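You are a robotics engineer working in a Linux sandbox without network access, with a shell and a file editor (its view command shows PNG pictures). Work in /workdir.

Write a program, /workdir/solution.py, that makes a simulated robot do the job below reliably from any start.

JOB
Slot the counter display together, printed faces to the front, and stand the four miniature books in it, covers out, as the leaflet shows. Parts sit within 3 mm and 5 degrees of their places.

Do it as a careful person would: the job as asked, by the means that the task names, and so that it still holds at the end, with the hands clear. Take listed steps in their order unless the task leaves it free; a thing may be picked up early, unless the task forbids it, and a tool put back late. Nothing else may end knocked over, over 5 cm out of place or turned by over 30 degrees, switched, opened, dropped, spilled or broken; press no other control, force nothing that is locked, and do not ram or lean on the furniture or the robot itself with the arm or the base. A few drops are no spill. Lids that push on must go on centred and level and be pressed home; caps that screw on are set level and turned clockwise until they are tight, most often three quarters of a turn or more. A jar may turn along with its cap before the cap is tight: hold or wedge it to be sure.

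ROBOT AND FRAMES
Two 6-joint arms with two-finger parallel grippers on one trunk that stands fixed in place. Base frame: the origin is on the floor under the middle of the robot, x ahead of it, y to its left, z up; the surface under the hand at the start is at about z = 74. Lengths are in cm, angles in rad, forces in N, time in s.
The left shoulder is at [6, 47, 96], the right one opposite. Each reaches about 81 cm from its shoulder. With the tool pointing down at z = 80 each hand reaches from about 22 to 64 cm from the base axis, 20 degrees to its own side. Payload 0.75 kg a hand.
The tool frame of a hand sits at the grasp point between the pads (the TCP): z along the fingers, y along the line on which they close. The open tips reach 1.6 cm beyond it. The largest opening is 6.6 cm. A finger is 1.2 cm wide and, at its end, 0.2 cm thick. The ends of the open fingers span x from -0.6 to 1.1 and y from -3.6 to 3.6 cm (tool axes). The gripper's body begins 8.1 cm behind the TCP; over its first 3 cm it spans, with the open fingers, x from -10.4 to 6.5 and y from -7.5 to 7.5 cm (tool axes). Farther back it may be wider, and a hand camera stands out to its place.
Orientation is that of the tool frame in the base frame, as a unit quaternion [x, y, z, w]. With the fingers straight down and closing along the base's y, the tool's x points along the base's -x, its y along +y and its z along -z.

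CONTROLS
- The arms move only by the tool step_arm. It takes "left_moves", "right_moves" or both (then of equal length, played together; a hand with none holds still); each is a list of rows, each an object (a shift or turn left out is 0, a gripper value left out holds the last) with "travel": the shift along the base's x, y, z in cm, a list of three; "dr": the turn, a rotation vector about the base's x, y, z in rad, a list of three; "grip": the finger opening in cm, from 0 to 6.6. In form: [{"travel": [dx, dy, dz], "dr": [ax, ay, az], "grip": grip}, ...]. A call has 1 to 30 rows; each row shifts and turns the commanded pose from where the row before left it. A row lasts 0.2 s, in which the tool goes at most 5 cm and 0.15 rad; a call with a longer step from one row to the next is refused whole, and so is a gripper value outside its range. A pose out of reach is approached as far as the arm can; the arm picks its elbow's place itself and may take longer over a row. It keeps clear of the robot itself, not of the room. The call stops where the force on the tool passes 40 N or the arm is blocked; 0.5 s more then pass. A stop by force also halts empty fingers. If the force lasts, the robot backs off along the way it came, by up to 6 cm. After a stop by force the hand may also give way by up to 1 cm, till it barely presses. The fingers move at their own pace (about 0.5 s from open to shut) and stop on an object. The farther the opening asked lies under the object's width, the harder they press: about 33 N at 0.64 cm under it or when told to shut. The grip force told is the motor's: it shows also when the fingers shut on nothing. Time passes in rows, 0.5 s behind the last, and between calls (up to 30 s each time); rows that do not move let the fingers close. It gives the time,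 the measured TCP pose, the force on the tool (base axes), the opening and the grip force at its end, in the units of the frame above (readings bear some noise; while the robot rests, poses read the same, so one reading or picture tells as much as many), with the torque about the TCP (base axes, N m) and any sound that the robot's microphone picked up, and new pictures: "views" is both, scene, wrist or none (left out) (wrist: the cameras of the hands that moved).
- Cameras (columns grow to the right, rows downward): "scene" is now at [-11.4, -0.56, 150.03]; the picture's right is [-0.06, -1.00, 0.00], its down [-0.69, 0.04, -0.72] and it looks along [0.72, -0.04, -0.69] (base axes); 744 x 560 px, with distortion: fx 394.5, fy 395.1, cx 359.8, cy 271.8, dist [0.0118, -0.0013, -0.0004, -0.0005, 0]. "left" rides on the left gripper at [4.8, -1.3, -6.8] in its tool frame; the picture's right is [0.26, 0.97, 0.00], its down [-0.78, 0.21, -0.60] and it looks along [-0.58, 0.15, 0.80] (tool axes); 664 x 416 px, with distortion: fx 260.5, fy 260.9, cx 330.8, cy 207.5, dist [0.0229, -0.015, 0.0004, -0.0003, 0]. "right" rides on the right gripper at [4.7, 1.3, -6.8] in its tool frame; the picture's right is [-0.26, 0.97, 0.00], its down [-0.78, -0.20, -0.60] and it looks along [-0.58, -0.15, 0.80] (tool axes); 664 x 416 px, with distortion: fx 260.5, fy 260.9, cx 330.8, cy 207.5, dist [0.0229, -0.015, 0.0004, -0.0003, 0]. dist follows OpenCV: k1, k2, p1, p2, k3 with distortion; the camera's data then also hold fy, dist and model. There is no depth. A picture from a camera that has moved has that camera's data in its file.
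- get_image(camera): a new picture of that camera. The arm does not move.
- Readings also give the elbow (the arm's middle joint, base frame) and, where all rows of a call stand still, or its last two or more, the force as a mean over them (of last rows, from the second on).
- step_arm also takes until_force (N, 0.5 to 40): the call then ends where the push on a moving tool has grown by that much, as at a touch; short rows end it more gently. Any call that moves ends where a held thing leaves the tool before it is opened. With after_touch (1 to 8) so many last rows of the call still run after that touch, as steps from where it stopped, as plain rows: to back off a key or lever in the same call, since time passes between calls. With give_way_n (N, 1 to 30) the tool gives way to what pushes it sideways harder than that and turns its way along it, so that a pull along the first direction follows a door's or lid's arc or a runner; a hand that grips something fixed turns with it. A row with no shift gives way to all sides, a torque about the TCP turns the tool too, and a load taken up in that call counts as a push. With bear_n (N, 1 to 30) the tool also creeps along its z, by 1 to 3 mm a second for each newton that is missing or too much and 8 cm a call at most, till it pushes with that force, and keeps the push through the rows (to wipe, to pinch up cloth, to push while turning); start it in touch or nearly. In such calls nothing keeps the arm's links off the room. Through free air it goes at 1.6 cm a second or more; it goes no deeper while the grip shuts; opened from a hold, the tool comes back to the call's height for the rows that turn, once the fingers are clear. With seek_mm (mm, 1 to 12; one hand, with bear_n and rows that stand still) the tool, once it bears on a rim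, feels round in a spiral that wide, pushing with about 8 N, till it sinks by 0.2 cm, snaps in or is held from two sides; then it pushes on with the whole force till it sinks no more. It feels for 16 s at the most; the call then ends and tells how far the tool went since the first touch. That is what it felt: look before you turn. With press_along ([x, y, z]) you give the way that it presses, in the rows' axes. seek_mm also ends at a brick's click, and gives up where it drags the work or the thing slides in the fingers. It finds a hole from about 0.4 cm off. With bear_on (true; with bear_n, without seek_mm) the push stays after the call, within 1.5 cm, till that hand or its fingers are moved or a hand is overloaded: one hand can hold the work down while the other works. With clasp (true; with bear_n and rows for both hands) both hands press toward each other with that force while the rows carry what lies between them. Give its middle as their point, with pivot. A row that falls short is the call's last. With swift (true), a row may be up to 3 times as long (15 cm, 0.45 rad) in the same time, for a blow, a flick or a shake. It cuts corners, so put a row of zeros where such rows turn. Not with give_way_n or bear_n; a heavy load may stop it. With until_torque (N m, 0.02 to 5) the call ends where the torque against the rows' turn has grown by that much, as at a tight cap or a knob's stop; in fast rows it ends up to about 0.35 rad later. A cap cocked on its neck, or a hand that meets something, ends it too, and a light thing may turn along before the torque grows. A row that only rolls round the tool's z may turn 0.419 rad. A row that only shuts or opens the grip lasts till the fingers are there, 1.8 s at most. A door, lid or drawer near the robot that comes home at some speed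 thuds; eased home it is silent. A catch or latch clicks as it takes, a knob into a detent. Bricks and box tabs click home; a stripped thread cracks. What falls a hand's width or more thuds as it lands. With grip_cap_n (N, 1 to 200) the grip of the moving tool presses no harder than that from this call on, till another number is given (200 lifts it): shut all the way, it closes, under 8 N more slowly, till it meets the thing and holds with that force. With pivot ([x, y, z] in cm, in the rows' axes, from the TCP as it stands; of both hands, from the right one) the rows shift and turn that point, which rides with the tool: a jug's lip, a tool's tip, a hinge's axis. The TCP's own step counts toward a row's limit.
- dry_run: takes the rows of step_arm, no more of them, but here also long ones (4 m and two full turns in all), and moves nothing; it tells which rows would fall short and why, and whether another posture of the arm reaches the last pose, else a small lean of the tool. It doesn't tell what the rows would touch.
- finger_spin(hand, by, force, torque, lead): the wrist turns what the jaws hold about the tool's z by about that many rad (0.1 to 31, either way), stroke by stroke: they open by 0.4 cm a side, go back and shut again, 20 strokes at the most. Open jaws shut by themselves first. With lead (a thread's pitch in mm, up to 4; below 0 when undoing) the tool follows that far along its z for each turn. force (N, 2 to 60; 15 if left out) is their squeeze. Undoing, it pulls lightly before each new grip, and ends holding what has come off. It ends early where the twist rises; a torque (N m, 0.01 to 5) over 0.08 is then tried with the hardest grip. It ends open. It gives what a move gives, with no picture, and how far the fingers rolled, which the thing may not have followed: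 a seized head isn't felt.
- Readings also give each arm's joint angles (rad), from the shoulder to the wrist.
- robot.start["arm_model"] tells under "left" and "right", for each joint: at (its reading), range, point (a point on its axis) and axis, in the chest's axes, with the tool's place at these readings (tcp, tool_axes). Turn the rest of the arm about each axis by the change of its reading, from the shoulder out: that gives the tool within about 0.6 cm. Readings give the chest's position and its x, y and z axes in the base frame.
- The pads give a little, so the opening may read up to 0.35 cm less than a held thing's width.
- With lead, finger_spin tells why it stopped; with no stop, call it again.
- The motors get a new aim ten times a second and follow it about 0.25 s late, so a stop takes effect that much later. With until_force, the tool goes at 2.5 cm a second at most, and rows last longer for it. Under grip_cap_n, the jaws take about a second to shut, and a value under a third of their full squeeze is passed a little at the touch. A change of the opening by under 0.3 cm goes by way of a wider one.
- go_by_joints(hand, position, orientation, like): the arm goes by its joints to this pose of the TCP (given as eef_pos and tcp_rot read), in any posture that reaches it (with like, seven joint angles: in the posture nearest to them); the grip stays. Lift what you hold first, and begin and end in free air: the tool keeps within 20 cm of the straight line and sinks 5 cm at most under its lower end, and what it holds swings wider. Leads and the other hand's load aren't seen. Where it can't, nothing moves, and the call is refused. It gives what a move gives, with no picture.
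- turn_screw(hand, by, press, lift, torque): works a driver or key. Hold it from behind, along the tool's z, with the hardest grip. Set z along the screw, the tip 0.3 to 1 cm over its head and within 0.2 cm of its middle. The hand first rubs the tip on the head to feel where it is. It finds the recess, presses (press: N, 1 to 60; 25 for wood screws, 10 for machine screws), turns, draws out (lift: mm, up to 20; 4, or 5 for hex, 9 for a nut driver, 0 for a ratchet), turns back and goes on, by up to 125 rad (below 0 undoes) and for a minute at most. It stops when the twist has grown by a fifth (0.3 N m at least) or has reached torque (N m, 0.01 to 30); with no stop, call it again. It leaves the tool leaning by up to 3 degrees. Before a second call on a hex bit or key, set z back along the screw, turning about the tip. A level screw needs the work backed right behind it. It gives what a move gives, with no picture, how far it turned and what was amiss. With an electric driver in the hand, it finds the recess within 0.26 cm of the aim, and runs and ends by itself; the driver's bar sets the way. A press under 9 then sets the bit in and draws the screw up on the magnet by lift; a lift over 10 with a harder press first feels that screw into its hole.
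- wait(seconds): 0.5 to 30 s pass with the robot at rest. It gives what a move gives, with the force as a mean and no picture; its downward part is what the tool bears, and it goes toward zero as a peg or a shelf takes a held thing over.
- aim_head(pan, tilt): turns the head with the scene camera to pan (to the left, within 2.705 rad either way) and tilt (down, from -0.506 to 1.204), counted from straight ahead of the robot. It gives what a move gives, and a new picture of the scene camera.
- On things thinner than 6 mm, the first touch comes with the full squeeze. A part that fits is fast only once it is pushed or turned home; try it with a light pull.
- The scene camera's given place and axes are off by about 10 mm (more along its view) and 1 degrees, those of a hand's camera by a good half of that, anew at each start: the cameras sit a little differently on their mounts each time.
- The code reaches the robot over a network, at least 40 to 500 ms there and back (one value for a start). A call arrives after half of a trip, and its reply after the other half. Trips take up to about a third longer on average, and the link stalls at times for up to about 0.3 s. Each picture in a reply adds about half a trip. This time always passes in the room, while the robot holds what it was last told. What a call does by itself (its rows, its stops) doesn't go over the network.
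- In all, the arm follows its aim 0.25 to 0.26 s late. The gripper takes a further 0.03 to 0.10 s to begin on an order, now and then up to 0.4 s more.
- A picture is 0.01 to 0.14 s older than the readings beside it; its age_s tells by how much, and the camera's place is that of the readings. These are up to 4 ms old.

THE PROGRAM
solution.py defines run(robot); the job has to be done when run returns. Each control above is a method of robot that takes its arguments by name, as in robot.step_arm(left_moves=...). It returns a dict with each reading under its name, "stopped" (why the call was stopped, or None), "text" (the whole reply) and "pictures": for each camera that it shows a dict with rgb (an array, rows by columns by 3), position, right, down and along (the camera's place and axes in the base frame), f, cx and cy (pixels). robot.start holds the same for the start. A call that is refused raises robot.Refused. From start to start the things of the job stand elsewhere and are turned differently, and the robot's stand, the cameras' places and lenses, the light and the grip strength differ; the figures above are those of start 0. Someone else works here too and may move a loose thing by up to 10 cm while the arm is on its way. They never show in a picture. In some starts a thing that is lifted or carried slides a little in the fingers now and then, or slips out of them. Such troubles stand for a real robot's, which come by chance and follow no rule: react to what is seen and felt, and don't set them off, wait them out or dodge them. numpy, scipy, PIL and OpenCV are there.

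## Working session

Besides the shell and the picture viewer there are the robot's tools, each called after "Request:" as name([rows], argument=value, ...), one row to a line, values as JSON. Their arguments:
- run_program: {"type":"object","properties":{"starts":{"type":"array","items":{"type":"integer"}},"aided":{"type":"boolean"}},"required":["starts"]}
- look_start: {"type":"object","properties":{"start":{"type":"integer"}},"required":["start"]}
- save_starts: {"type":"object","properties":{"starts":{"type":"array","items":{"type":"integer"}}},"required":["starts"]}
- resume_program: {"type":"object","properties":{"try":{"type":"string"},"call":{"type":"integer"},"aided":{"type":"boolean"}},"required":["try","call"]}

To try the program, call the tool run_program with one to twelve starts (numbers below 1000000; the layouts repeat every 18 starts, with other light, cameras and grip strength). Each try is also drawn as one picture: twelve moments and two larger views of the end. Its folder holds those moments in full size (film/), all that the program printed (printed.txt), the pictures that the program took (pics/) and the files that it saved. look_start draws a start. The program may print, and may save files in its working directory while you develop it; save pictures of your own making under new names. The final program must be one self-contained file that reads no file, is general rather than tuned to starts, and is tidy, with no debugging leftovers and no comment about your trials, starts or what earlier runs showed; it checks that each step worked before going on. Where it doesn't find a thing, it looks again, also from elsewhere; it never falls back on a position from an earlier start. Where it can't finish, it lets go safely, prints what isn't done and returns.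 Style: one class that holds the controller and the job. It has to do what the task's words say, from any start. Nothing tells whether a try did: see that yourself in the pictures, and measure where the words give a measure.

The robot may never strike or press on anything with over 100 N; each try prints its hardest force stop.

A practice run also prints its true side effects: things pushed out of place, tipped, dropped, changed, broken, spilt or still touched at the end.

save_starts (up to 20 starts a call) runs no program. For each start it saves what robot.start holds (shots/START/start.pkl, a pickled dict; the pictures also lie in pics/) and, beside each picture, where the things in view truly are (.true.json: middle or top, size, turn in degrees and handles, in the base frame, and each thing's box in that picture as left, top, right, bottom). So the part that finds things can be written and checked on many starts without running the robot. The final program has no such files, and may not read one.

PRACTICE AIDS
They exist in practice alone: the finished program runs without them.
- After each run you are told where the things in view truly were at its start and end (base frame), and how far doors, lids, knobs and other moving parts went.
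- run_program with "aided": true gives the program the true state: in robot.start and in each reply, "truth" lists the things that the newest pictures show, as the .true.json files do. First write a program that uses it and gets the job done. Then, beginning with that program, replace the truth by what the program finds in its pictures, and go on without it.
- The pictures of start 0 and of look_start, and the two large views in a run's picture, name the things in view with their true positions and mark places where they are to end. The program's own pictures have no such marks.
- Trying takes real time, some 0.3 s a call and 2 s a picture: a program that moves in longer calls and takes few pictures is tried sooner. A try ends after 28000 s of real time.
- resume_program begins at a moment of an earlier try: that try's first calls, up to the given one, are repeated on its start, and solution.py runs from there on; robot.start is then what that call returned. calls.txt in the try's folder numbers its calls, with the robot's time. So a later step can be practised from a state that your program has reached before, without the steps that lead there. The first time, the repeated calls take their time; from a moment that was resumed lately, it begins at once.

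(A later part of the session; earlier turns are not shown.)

Request:
run_program(starts=[184,185,186,187,188,189,190,191,192,193,194,200])

```text
start 184: the program ran to its end; ended at 957 s after 512 calls; force stops 0; side effects: none; picture: runs/037_start184/film.png
truly, at the start (base frame, cm): display plinth middle [46.2, -12.7, 75.0], turned 173.0 degrees; side panel middle [59.8, 14.6, 82.5], turned -100.0 degrees; side panel middle [58.6, 7.7, 82.5], turned -100.0 degrees; front lip middle [41.2, -39.8, 76.6], turned -77.0 degrees; middle panel middle [60.5, -35.4, 79.2], turned -77.0 degrees; back panel middle [66.1, -34.2, 83.3], turned -77.0 degrees; card step middle [43.9, -31.2, 77.8], turned 99.0 degrees; header sign middle [54.3, -36.8, 78.8], turned -77.0 degrees; red miniature book middle [48.1, 8.6, 78.9], turned 170.0 degrees; green miniature book middle [43.3, 18.9, 78.9], turned 170.0 degrees; yellow miniature book middle [49.7, 17.9, 78.9], turned 170.0 degrees; blue miniature book middle [41.2, 7.1, 78.9], turned 158.0 degrees; cross panel holder middle [53.8, -36.9, 75.0], turned -77.0 degrees; side panel holder middle [53.4, 12.5, 75.1], turned -100.0 degrees
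truly, at the end (base frame, cm): display plinth middle [41.9, -11.0, 75.0], turned -152.0 degrees; side panel middle [35.3, -14.5, 82.3], turned -152.0 degrees; side panel middle [48.5, -7.5, 82.3], turned -152.0 degrees; front lip middle [39.8, -6.9, 77.8], turned -152.0 degrees; middle panel middle [41.5, -10.3, 80.4], turned -152.0 degrees; back panel middle [43.7, -14.3, 84.5], turned -152.0 degrees; card step middle [42.6, -12.4, 79.0], turned -152.0 degrees; header sign middle [43.7, -14.3, 95.0], turned -152.0 degrees; red miniature book middle [45.8, -10.7, 86.1], turned 118.0 degrees; green miniature book middle [39.4, -13.9, 86.1], turned 118.0 degrees; yellow miniature book middle [43.9, -6.9, 80.1], turned 118.0 degrees; blue miniature book middle [37.5, -10.3, 80.1], turned 119.0 degrees; cross panel holder middle [53.8, -36.9, 75.0], turned -77.0 degrees; side panel holder middle [53.4, 12.5, 75.1], turned -100.0 degrees
The display is assembled and the books are in it.

start 185: the program ran to its end; ended at 872 s after 506 calls; force stops 0; side effects: none; picture: runs/037_start185/film.png
truly, at the start (base frame, cm): display plinth middle [47.7, -5.4, 75.0], turned 22.0 degrees; side panel middle [51.5, 21.5, 82.5], turned -89.0 degrees; side panel middle [51.6, 14.5, 82.5], turned -89.0 degrees; front lip middle [34.6, -36.3, 76.6], turned -83.0 degrees; middle panel middle [54.2, -33.9, 79.2], turned -83.0 degrees; back panel middle [60.0, -33.3, 83.3], turned -83.0 degrees; card step middle [41.7, -43.5, 77.8], turned -64.0 degrees; header sign middle [48.0, -34.7, 78.8], turned -83.0 degrees; red miniature book middle [41.1, 13.6, 78.9], turned -179.0 degrees; green miniature book middle [34.4, 20.8, 78.9], turned 57.0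 degrees; yellow miniature book middle [41.0, 23.0, 78.9], turned -179.0 degrees; blue miniature book middle [34.6, 13.5, 78.9], turned -179.0 degrees; cross panel holder middle [47.5, -34.7, 75.0], turned -83.0 degrees; side panel holder middle [45.5, 18.3, 75.1], turned -89.0 degrees
truly, at the end (base frame, cm): display plinth middle [35.5, -5.5, 75.0], turned -146.0 degrees; side panel middle [29.4, -9.8, 82.3], turned -146.0 degrees; side panel middle [41.7, -1.3, 82.3], turned -146.0 degrees; front lip middle [32.9, -1.7, 77.8], turned -145.0 degrees; middle panel middle [35.1, -4.9, 80.4], turned -145.0 degrees; back panel middle [37.7, -8.7, 84.5], turned -145.0 degrees; card step middle [36.4, -6.8, 79.0], turned 35.0 degrees; header sign middle [37.6, -8.7, 95.0], turned -145.0 degrees; red miniature book middle [39.4, -4.7, 86.1], turned 125.0 degrees; green miniature book middle [33.4, -8.8, 86.1], turned 124.0 degrees; yellow miniature book middle [37.0, -1.3, 80.1], turned 126.0 degrees; blue miniature book middle [31.2, -5.4, 80.1], turned 125.0 degrees; cross panel holder middle [47.4, -34.7, 75.0], turned -83.0 degrees; side panel holder middle [45.6, 18.3, 75.1], turned -89.0 degrees
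The display is assembled and the books are in it.

start 186: the program ran to its end; ended at 684 s after 431 calls; force stops 0; side effects: none; picture: runs/037_start186/film.png
truly, at the start (base frame, cm): display plinth middle [53.1, -3.4, 75.0], turned -61.0 degrees; side panel middle [51.6, 26.9, 82.5], turned -95.0 degrees; side panel middle [50.9, 19.9, 82.5], turned -95.0 degrees; front lip middle [35.3, -32.1, 76.6], turned -89.0 degrees; middle panel middle [55.1, -31.7, 79.2], turned -89.0 degrees; back panel middle [60.9, -31.6, 83.3], turned -89.0 degrees; card step middle [30.3, -41.4, 77.0], turned 89.0 degrees; header sign middle [48.8, -31.8, 78.8], turned -89.0 degrees; red miniature book middle [40.4, 20.1, 78.9], turned 175.0 degrees; green miniature book middle [34.8, 30.1, 78.9], turned 175.0 degrees; yellow miniature book middle [41.3, 29.4, 78.9], turned 175.0 degrees; blue miniature book middle [35.1, 18.7, 78.9], turned -180.0 degrees; cross panel holder middle [48.3, -31.8, 75.0], turned -89.0 degrees; side panel holder middle [45.3, 24.3, 75.1], turned -95.0 degrees; counter display leaflet middle [76.3, 5.1, 87.3], turned -90.0 degrees
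truly, at the end (base frame, cm): display plinth middle [36.3, -5.5, 75.0], turned -147.0 degrees; side panel middle [30.0, -9.6, 82.3], turned -147.0 degrees; side panel middle [42.6, -1.4, 82.3], turned -147.0 degrees; front lip middle [33.8, -1.6, 77.8], turned -147.0 degrees; middle panel middle [35.8, -4.9, 80.4], turned -147.0 degrees; back panel middle [38.3, -8.8, 84.5], turned -147.0 degrees; card step middle [37.1, -6.8, 79.0], turned -147.0 degrees; header sign middle [38.3, -8.7, 95.0], turned -147.0 degrees; red miniature book middle [40.2, -4.8, 86.1], turned 124.0 degrees; green miniature book middle [34.1, -8.7, 86.1], turned 123.0 degrees; yellow miniature book middle [37.9, -1.4, 80.1], turned 123.0 degrees; blue miniature book middle [31.9, -5.2, 80.1], turned 124.0 degrees; cross panel holder middle [48.3, -31.8, 75.0], turned -89.0 degrees; side panel holder middle [45.3, 24.3, 75.1], turned -95.0 degrees
The display is assembled and the books are in it.

start 187: the program ran to its end; ended at 775 s after 473 calls; force stops 0; side effects: none; picture: runs/037_start187/film.png
truly, at the start (base frame, cm): display plinth middle [49.1, -9.3, 75.0], turned -114.0 degrees; side panel middle [47.6, 22.1, 82.5], turned -93.0 degrees; side panel middle [47.3, 15.1, 82.5], turned -93.0 degrees; front lip middle [29.5, -38.8, 76.6], turned -80.0 degrees; middle panel middle [49.0, -35.4, 79.2], turned -80.0 degrees; back panel middle [54.7, -34.3, 83.3], turned -80.0 degrees; card step middle [32.2, -9.2, 77.0], turned -84.0 degrees; header sign middle [42.8, -36.5, 78.8], turned -80.0 degrees; red miniature book middle [36.7, 14.9, 78.9], turned 177.0 degrees; green miniature book middle [30.7, 24.6, 78.9], turned 177.0 degrees;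 yellow miniature book middle [37.2, 24.2, 78.9], turned 177.0 degrees; blue miniature book middle [30.2, 15.2, 78.9], turned 177.0 degrees; cross panel holder middle [42.3, -36.5, 75.0], turned -80.0 degrees; side panel holder middle [41.5, 19.3, 75.1], turned -93.0 degrees
truly, at the end (base frame, cm): display plinth middle [36.3, -6.2, 75.0], turned -150.0 degrees; side panel middle [29.8, -9.9, 82.3], turned -150.0 degrees; side panel middle [42.8, -2.4, 82.3], turned -150.0 degrees; front lip middle [34.0, -2.2, 77.8], turned -150.0 degrees; middle panel middle [35.9, -5.5, 80.4], turned -150.0 degrees; back panel middle [38.2, -9.5, 84.5], turned -150.0 degrees; card step middle [37.1, -7.5, 79.0], turned 30.0 degrees; header sign middle [38.1, -9.5, 95.0], turned -150.0 degrees; red miniature book middle [40.3, -5.6, 86.1], turned 121.0 degrees; green miniature book middle [33.9, -9.3, 86.1], turned 120.0 degrees; yellow miniature book middle [38.0, -2.1, 80.1], turned 120.0 degrees; blue miniature book middle [31.8, -5.6, 80.1], turned 120.0 degrees; cross panel holder middle [42.3, -36.6, 75.0], turned -80.0 degrees; side panel holder middle [41.5, 19.3, 75.1], turned -93.0 degrees
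The display is assembled and the books are in it.

start 188: the program ran to its end; ended at 878 s after 482 calls; force stops 0; side effects: none; picture: runs/037_start188/film.png
truly, at the start (base frame, cm): display plinth middle [46.6, -2.2, 75.0], turned -87.0 degrees; side panel middle [59.5, 24.3, 82.5], turned -102.0 degrees; side panel middle [58.0, 17.4, 82.5], turned -102.0 degrees; front lip middle [39.8, -30.3, 76.6], turned -80.0 degrees; middle panel middle [59.3, -26.8, 79.2], turned -80.0 degrees; back panel middle [65.0, -25.8, 83.3], turned -80.0 degrees; card step middle [44.0, -24.8, 77.8], turned 108.0 degrees; header sign middle [53.1, -27.9, 78.8], turned -80.0 degrees; red miniature book middle [47.6, 18.8, 78.9], turned 168.0 degrees; green miniature book middle [43.2, 29.4, 78.9], turned 168.0 degrees; yellow miniature book middle [49.6, 28.0, 78.9], turned 168.0 degrees; blue miniature book middle [39.8, 19.2, 78.9], turned -106.0 degrees; cross panel holder middle [52.6, -28.0, 75.0], turned -80.0 degrees; side panel holder middle [53.0, 22.5, 75.1], turned -102.0 degrees
truly, at the end (base frame, cm): display plinth middle [40.4, -5.3, 75.0], turned -145.0 degrees; side panel middle [34.3, -9.7, 82.3], turned -145.0 degrees; side panel middle [46.5, -1.0, 82.3], turned -145.0 degrees; front lip middle [37.8, -1.6, 77.8], turned -145.0 degrees; middle panel middle [40.0, -4.7, 80.4], turned -145.0 degrees; back panel middle [42.6, -8.5, 84.5], turned -145.0 degrees; card step middle [41.4, -6.6, 79.0], turned -145.0 degrees; header sign middle [42.6, -8.5, 95.0], turned -145.0 degrees; red miniature book middle [44.2, -4.6, 86.1], turned 127.0 degrees; green miniature book middle [38.4, -8.8, 86.1], turned 125.0 degrees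; yellow miniature book middle [41.9, -1.1, 80.1], turned 125.0 degrees; blue miniature book middle [36.0, -5.3, 80.1], turned 126.0 degrees; cross panel holder middle [52.6, -28.0, 75.0], turned -80.0 degrees; side panel holder middle [53.0, 22.5, 75.1], turned -102.0 degrees
The display is assembled and the books are in it.

start 189: the program ran to its end; ended at 247 s after 141 calls; force stops 0; side effects: none; picture: runs/037_start189/film.png
truly, at the start (base frame, cm): display plinth middle [48.4, -0.6, 75.0], turned 148.0 degrees; side panel middle [47.6, 27.0, 82.5], turned -95.0 degrees; side panel middle [47.1, 20.0, 82.5], turned -95.0 degrees; front lip middle [28.3, -27.9, 76.6], turned -85.0 degrees; middle panel middle [48.0, -26.2, 79.2], turned -85.0 degrees; back panel middle [53.8, -25.7, 83.3], turned -85.0 degrees; card step middle [34.8, -27.3, 77.8], turned -85.0 degrees; header sign middle [41.8, -26.7, 78.8], turned -85.0 degrees; red miniature book middle [36.5, 20.0, 78.9], turned 175.0 degrees; green miniature book middle [30.8, 29.9, 78.9], turned 175.0 degrees; yellow miniature book middle [37.3, 29.4, 78.9], turned 175.0 degrees; blue miniature book middle [30.1, 20.5, 78.9], turned 175.0 degrees; cross panel holder middle [41.3, -26.8, 75.0], turned -85.0 degrees; side panel holder middle [41.4, 24.4, 75.1], turned -95.0 degrees; counter display leaflet middle [72.4, -3.5, 87.3], turned -91.0 degrees
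truly, at the end (base frame, cm): display plinth middle [35.6, -4.3, 75.0], turned -149.0 degrees; side panel middle [29.2, -8.1, 82.3], turned -149.0 degrees; side panel middle [42.3, -0.3, 82.3], turned -149.0 degrees; front lip middle [27.9, -27.9, 76.6], turned -85.0 degrees; middle panel middle [47.6, -26.3, 79.2], turned -85.0 degrees; back panel middle [53.1, -25.8, 83.3], turned -85.0 degrees; card step middle [37.6, -25.4, 77.8], turned -85.0 degrees; header sign middle [41.3, -26.8, 78.8], turned -85.0 degrees; red miniature book middle [36.5, 20.0, 78.9], turned 175.0 degrees; green miniature book middle [30.8, 29.9, 78.9], turned 175.0 degrees; yellow miniature book middle [37.3, 29.4, 78.9], turned 175.0 degrees; blue miniature book middle [30.1, 20.5, 78.9], turned 175.0 degrees; cross panel holder middle [40.8, -26.8, 75.0], turned -85.0 degrees; side panel holder middle [41.4, 24.4, 75.1], turned -95.0 degrees
Trouble: something is in the right hand's way
Trouble: there is no way to grasp the step
Trouble: there is no way to grasp the step
Trouble: there is no way to grasp the step
Trouble: there is no way to grasp the step
Trouble: there is no way to grasp the step
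Trouble: there is no way to grasp the step
Not in place: step, back, middle, lip, header, red, green, yellow, blue

start 190: the program ran to its end; ended at 743 s after 462 calls; force stops 0; side effects: none; picture: runs/037_start190/film.png
truly, at the start (base frame, cm): display plinth middle [46.4, 3.2, 75.0], turned -139.0 degrees; side panel middle [57.0, 32.1, 82.5], turned -84.0 degrees; side panel middle [57.8, 25.2, 82.5], turned -84.0 degrees; front lip middle [38.2, -25.5, 76.6], turned -83.0 degrees; middle panel middle [57.8, -23.2, 79.2], turned -83.0 degrees; back panel middle [63.6, -22.5, 83.3], turned -83.0 degrees; card step middle [45.1, -29.9, 77.8], turned -81.0 degrees; header sign middle [51.6, -23.9, 78.8], turned -83.0 degrees; red miniature book middle [47.5, 23.1, 78.9], turned -174.0 degrees; green miniature book middle [41.5, 33.4, 78.9], turned 72.0 degrees; yellow miniature book middle [47.3, 34.3, 78.9], turned -161.0 degrees; blue miniature book middle [41.0, 22.4, 78.9], turned -174.0 degrees; cross panel holder middle [51.1, -24.0, 75.0], turned -83.0 degrees; side panel holder middle [51.4, 28.3, 75.1], turned -84.0 degrees
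truly, at the end (base frame, cm): display plinth middle [41.0, -1.6, 75.0], turned -148.0 degrees; side panel middle [34.6, -5.6, 82.3], turned -148.0 degrees; side panel middle [47.4, 2.4, 82.3], turned -148.0 degrees; front lip middle [38.6, 2.3, 77.8], turned -148.0 degrees; middle panel middle [40.6, -0.9, 80.4], turned -148.0 degrees; back panel middle [43.0, -4.9, 84.5], turned -148.0 degrees; card step middle [41.8, -2.9, 79.0], turned 32.0 degrees; header sign middle [43.1, -4.8, 95.0], turned -148.0 degrees; red miniature book middle [45.0, -1.1, 86.1], turned 123.0 degrees; green miniature book middle [38.8, -4.8, 86.1], turned 123.0 degrees; yellow miniature book middle [42.6, 2.6, 80.1], turned 123.0 degrees; blue miniature book middle [36.4, -1.3, 80.1], turned 122.0 degrees; side panel holder middle [51.4, 28.3, 75.1], turned -84.0 degrees; cross panel holder middle [51.3, -24.0, 75.0], turned -83.0 degrees
The display is assembled and the books are in it.

start 191: the program ran to its end; ended at 1105 s after 562 calls; force stops 0; side effects: none; picture: runs/037_start191/film.png
truly, at the start (base frame, cm): display plinth middle [46.5, -1.7, 75.0], turned -157.0 degrees; side panel middle [59.0, 27.8, 82.5], turned -86.0 degrees; side panel middle [59.4, 20.8, 82.5], turned -86.0 degrees; front lip middle [41.2, -27.4, 76.6], turned -103.0 degrees; middle panel middle [60.5, -31.7, 79.2], turned -103.0 degrees; back panel middle [66.1, -33.0, 83.3], turned -103.0 degrees; card step middle [47.5, -28.8, 77.8], turned -103.0 degrees; header sign middle [54.3, -30.4, 78.8], turned -103.0 degrees; red miniature book middle [49.0, 19.3, 78.9], turned -176.0 degrees; green miniature book middle [41.9, 28.2, 78.9], turned -176.0 degrees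; yellow miniature book middle [48.4, 28.6, 78.9], turned -176.0 degrees; blue miniature book middle [42.5, 18.8, 78.9], turned -176.0 degrees; cross panel holder middle [53.8, -30.2, 75.0], turned -103.0 degrees; side panel holder middle [53.2, 24.3, 75.1], turned -86.0 degrees
truly, at the end (base frame, cm): display plinth middle [41.2, -5.4, 75.0], turned -148.0 degrees; side panel middle [34.8, -9.4, 82.3], turned -148.0 degrees; side panel middle [47.5, -1.4, 82.3], turned -148.0 degrees; front lip middle [38.7, -1.5, 77.8], turned -148.0 degrees; middle panel middle [40.7, -4.8, 80.4], turned -148.0 degrees; back panel middle [43.2, -8.6, 84.5], turned -148.0 degrees; card step middle [42.0, -6.8, 79.0], turned 32.0 degrees; header sign middle [43.1, -8.7, 95.0], turned -148.0 degrees; red miniature book middle [44.9, -4.7, 86.1], turned 123.0 degrees; green miniature book middle [38.9, -8.4, 86.1], turned 122.0 degrees; yellow miniature book middle [42.8, -1.2, 80.1], turned 123.0 degrees; blue miniature book middle [36.7, -5.0, 80.1], turned 123.0 degrees; cross panel holder middle [53.8, -30.2, 75.0], turned -103.0 degrees; side panel holder middle [53.2, 24.3, 75.1], turned -86.0 degrees
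The display is assembled and the books are in it.

start 192: the program ran to its end; ended at 852 s after 536 calls; force stops 0; side effects: none; picture: runs/037_start192/film.png
truly, at the start (base frame, cm): display plinth middle [47.3, -0.1, 75.0], turned 40.0 degrees; side panel middle [54.0, 31.7, 82.5], turned -88.0 degrees; side panel middle [54.2, 24.7, 82.5], turned -88.0 degrees; front lip middle [34.5, -30.6, 76.6], turned -75.0 degrees; middle panel middle [53.6, -25.6, 79.2], turned -75.0 degrees; back panel middle [59.2, -24.1, 83.3], turned -75.0 degrees; card step middle [40.2, -27.6, 77.8], turned 98.0 degrees; header sign middle [47.5, -27.2, 78.8], turned -75.0 degrees; red miniature book middle [43.7, 23.5, 78.9], turned -178.0 degrees; green miniature book middle [35.3, 30.6, 78.9], turned -159.0 degrees; yellow miniature book middle [43.4, 32.9, 78.9], turned -178.0 degrees; blue miniature book middle [37.2, 23.3, 78.9], turned -178.0 degrees; cross panel holder middle [47.0, -27.3, 75.0], turned -75.0 degrees; side panel holder middle [48.1, 28.4, 75.1], turned -88.0 degrees
truly, at the end (base frame, cm): display plinth middle [36.1, -5.3, 75.0], turned -152.0 degrees; side panel middle [29.5, -8.8, 82.3], turned -152.0 degrees; side panel middle [42.8, -1.9, 82.3], turned -152.0 degrees; front lip middle [34.0, -1.2, 77.8], turned -153.0 degrees; middle panel middle [35.8, -4.6, 80.4], turned -153.0 degrees; back panel middle [37.9, -8.7, 84.5], turned -153.0 degrees; card step middle [36.9, -6.7, 79.0], turned -152.0 degrees; header sign middle [37.8, -8.8, 95.0], turned -153.0 degrees; red miniature book middle [40.0, -4.9, 86.1], turned 118.0 degrees; green miniature book middle [33.5, -8.4, 86.1], turned 118.0 degrees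; yellow miniature book middle [38.1, -1.3, 80.1], turned 119.0 degrees; blue miniature book middle [31.7, -4.5, 80.1], turned 119.0 degrees; side panel holder middle [48.1, 28.4, 75.1], turned -88.0 degrees; cross panel holder middle [47.0, -27.3, 75.0], turned -75.0 degrees
The display is assembled and the books are in it.

start 193: the program ran to its end; ended at 844 s after 484 calls; force stops 0; side effects: none; picture: runs/037_start193/film.png
truly, at the start (base frame, cm): display plinth middle [42.6, 9.1, 75.0], turned -7.0 degrees; side panel middle [52.3, 34.9, 82.5], turned -84.0 degrees; side panel middle [52.9, 27.9, 82.5], turned -84.0 degrees; front lip middle [33.6, -20.2, 76.6], turned -91.0 degrees; middle panel middle [53.4, -20.4, 79.2], turned -91.0 degrees; back panel middle [59.2, -20.5, 83.3], turned -91.0 degrees; card step middle [36.1, -6.1, 77.0], turned 2.0 degrees; header sign middle [47.1, -20.4, 78.8], turned -91.0 degrees; red miniature book middle [42.6, 26.0, 78.9], turned -174.0 degrees; green miniature book middle [35.2, 34.8, 78.9], turned -174.0 degrees; yellow miniature book middle [41.7, 35.4, 78.9], turned -174.0 degrees; blue miniature book middle [36.1, 25.4, 78.9], turned -174.0 degrees; side panel holder middle [46.6, 31.2, 75.1], turned -84.0 degrees; cross panel holder middle [46.6, -20.4, 75.0], turned -91.0 degrees; counter display leaflet middle [76.9, 19.7, 87.3], turned -81.0 degrees
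truly, at the end (base frame, cm): display plinth middle [36.4, 3.1, 75.0], turned -144.0 degrees; side panel middle [30.4, -1.3, 82.3], turned -144.0 degrees; side panel middle [42.5, 7.5, 82.3], turned -144.0 degrees; front lip middle [33.7, 6.9, 77.8], turned -144.0 degrees; middle panel middle [35.9, 3.8, 80.4], turned -144.0 degrees; back panel middle [38.6, 0.0, 84.5], turned -144.0 degrees; card step middle [37.3, 1.8, 79.0], turned -144.0 degrees; header sign middle [38.6, 0.0, 95.0], turned -144.0 degrees; red miniature book middle [40.2, 4.1, 86.1], turned 127.0 degrees; green miniature book middle [34.5, -0.2, 86.1], turned 126.0 degrees; yellow miniature book middle [37.8, 7.5, 80.1], turned 126.0 degrees; blue miniature book middle [32.0, 3.2, 80.1], turned 127.0 degrees; side panel holder middle [46.6, 31.2, 75.1], turned -84.0 degrees; cross panel holder middle [46.6, -20.4, 75.0], turned -91.0 degrees
The display is assembled and the books are in it.

start 194: the program ran to its end; ended at 481 s after 307 calls; force stops 0; side effects: none; picture: runs/037_start194/film.png
truly, at the start (base frame, cm): display plinth middle [54.1, 4.6, 75.0], turned -179.0 degrees; side panel middle [57.6, 31.8, 82.5], turned -83.0 degrees; side panel middle [58.5, 24.9, 82.5], turned -83.0 degrees; front lip middle [39.6, -17.4, 76.6], turned -103.0 degrees; middle panel middle [58.9, -21.7, 79.2], turned -103.0 degrees; back panel middle [64.5, -23.0, 83.3], turned -103.0 degrees; card step middle [45.4, -22.0, 77.8], turned -77.0 degrees; header sign middle [52.7, -20.3, 78.8], turned -103.0 degrees; red miniature book middle [48.2, 22.7, 78.9], turned -173.0 degrees; green miniature book middle [40.5, 31.2, 78.9], turned -173.0 degrees; yellow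 miniature book middle [47.0, 32.0, 78.9], turned -173.0 degrees; blue miniature book middle [41.7, 21.8, 78.9], turned -173.0 degrees; cross panel holder middle [52.2, -20.2, 75.0], turned -103.0 degrees; side panel holder middle [52.1, 27.9, 75.1], turned -83.0 degrees
truly, at the end (base frame, cm): display plinth middle [39.9, 3.7, 75.0], turned -148.0 degrees; side panel middle [33.5, -0.2, 82.3], turned -148.0 degrees; side panel middle [46.3, 7.7, 82.3], turned -148.0 degrees; front lip middle [39.6, -17.4, 76.6], turned -103.0 degrees; middle panel middle [53.3, -31.8, 78.1], turned -103.0 degrees; back panel middle [41.9, 0.5, 84.5], turned -148.0 degrees; card step middle [40.6, 2.6, 79.0], turned 31.0 degrees; header sign middle [52.4, -20.3, 78.8], turned -103.0 degrees; red miniature book middle [48.2, 22.7, 78.9], turned -173.0 degrees; green miniature book middle [40.5, 31.2, 78.9], turned -173.0 degrees; yellow miniature book middle [47.0, 32.0, 78.9], turned -173.0 degrees; blue miniature book middle [41.8, 21.8, 78.9], turned -173.0 degrees; side panel holder middle [52.1, 27.9, 75.1], turned -83.0 degrees; cross panel holder middle [52.2, -20.2, 75.0], turned -103.0 degrees
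Trouble: the plinth is not where it was
Trouble: the right arm was stopped: stopped in row 12 (right hand): the held thing left the tool; the commanded pose is now the measured one
Trouble: the middle is not to be seen
Trouble: the middle is not to be seen
Trouble: the middle is not to be seen
Trouble: the middle is not to be seen
Trouble: the middle is not to be seen
Trouble: the middle is not to be seen
Not in place: middle, lip, header, red, green, yellow, blue

start 200: the program ran to its end; ended at 801 s after 453 calls; force stops 0; side effects: none; picture: runs/037_start200/film.png
truly, at the start (base frame, cm): display plinth middle [55.7, 5.1, 75.0], turned 103.0 degrees; side panel middle [53.8, 32.5, 82.5], turned -91.0 degrees; side panel middle [53.8, 25.5, 82.5], turned -91.0 degrees; front lip middle [35.4, -25.9, 76.6], turned -95.0 degrees; middle panel middle [55.1, -27.7, 79.2], turned -95.0 degrees; back panel middle [60.9, -28.3, 83.3], turned -95.0 degrees; card step middle [38.1, -4.2, 77.0], turned 102.0 degrees; header sign middle [48.9, -27.2, 78.8], turned -95.0 degrees; red miniature book middle [42.1, 23.6, 78.9], turned -112.0 degrees; green miniature book middle [34.9, 33.3, 78.9], turned -111.0 degrees; yellow miniature book middle [42.5, 33.2, 78.9], turned -139.0 degrees; blue miniature book middle [36.7, 24.9, 78.9], turned 179.0 degrees; cross panel holder middle [48.4, -27.1, 75.0], turned -95.0 degrees; side panel holder middle [47.8, 29.4, 75.1], turned -91.0 degrees; counter display leaflet middle [77.5, 2.0, 87.3], turned -90.0 degrees
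truly, at the end (base frame, cm): display plinth middle [36.2, -3.8, 75.0], turned -150.0 degrees; side panel middle [29.7, -7.6, 82.3], turned -150.0 degrees; side panel middle [42.8, -0.1, 82.3], turned -150.0 degrees; front lip middle [34.0, 0.2, 77.8], turned -150.0 degrees; middle panel middle [35.8, -3.2, 80.4], turned -150.0 degrees; back panel middle [38.1, -7.2, 84.5], turned -150.0 degrees; card step middle [37.1, -5.2, 79.0], turned -150.0 degrees; header sign middle [38.2, -7.1, 95.0], turned -150.0 degrees; red miniature book middle [40.1, -3.3, 86.1], turned 120.0 degrees; green miniature book middle [33.8, -7.0, 86.1], turned 120.0 degrees; yellow miniature book middle [38.0, 0.3, 80.1], turned 120.0 degrees; blue miniature book middle [31.7, -3.2, 80.1], turned 120.0 degrees; side panel holder middle [47.8, 29.4, 75.1], turned -91.0 degrees; cross panel holder middle [48.3, -27.1, 75.0], turned -95.0 degrees
The display is assembled and the books are in it.
```

```bash
cd /workdir && cp solution.py tmp/final_v14.py && cp -r src tmp/src_v14 && ls runs | tail -15 && wc -l src/* && cat runs/037_start189/printed.txt && ls runs/037_start189 runs/037_start189/pics | head -120
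```

```text
035_start181
035_start182
035_start183
037_start184
037_start185
037_start186
037_start187
037_start188
037_start189
037_start190
037_start191
037_start192
037_start193
037_start194
037_start200
   255 src/a_geom.py
   219 src/b_vision.py
   154 src/c_fit.py
   130 src/d_arm.py
   165 src/e_search.py
   154 src/f_plan.py
   499 src/g_core.py
   135 src/h_stock.py
   254 src/i_take.py
   218 src/j_fit.py
    83 src/k_books.py
    66 src/l_job.py
     4 src/z_run.py
  2336 total
Trouble: something is in the right hand's way
Trouble: there is no way to grasp the step
Trouble: there is no way to grasp the step
Trouble: there is no way to grasp the step
Trouble: there is no way to grasp the step
Trouble: there is no way to grasp the step
Trouble: there is no way to grasp the step
Not in place: step, back, middle, lip, header, red, green, yellow, blue
runs/037_start189:
calls.txt
film
film.png
pics
printed.txt
solution.py

runs/037_start189/pics:
000_left.json
000_left.png
000_right.json
000_right.png
000_scene.json
000_scene.png
001_scene.json
001_scene.png
007_left.json
007_left.png
008_right.json
008_right.png
009_scene.json
009_scene.png
010_left.json
010_left.png
011_right.json
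011_right.png
014_left.json
014_left.png
015_scene.json
015_scene.png
017_left.json
017_left.png
018_scene.json
018_scene.png
028_left.json
028_left.png
029_scene.json
029_scene.png
035_left.json
035_left.png
036_scene.json
036_scene.png
038_left.json
038_left.png
039_scene.json
039_scene.png
052_left.json
052_left.png
053_right.json
053_right.png
060_left.json
060_left.png
061_right.json
061_right.png
063_left.json
063_left.png
064_right.json
064_right.png
067_left.json
067_left.png
068_right.json
068_right.png
072_left.json
072_left.png
073_right.json
073_right.png
077_left.json
077_left.png
078_scene.json
078_scene.png
080_left.json
080_left.png
081_scene.json
081_scene.png
089_left.json
089_left.png
090_right.json
090_right.png
093_left.json
093_left.png
094_right.json
094_right.png
098_left.json
098_left.png
099_right.json
099_right.png
101_left.json
101_left.png
102_right.json
102_right.png
107_left.json
107_left.png
108_right.json
108_right.png
112_right.json
112_right.png
113_scene.json
113_scene.png
115_right.json
115_right.png
116_scene.json
116_scene.png
127_scene.json
127_scene.png
128_left.json
128_left.png
129_right.json
129_right.png
133_scene.json
133_scene.png
134_left.json
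134_left.png
135_right.json
135_right.png
140_scene.json
140_scene.png
141_left.json
141_left.png
142_right.json
```

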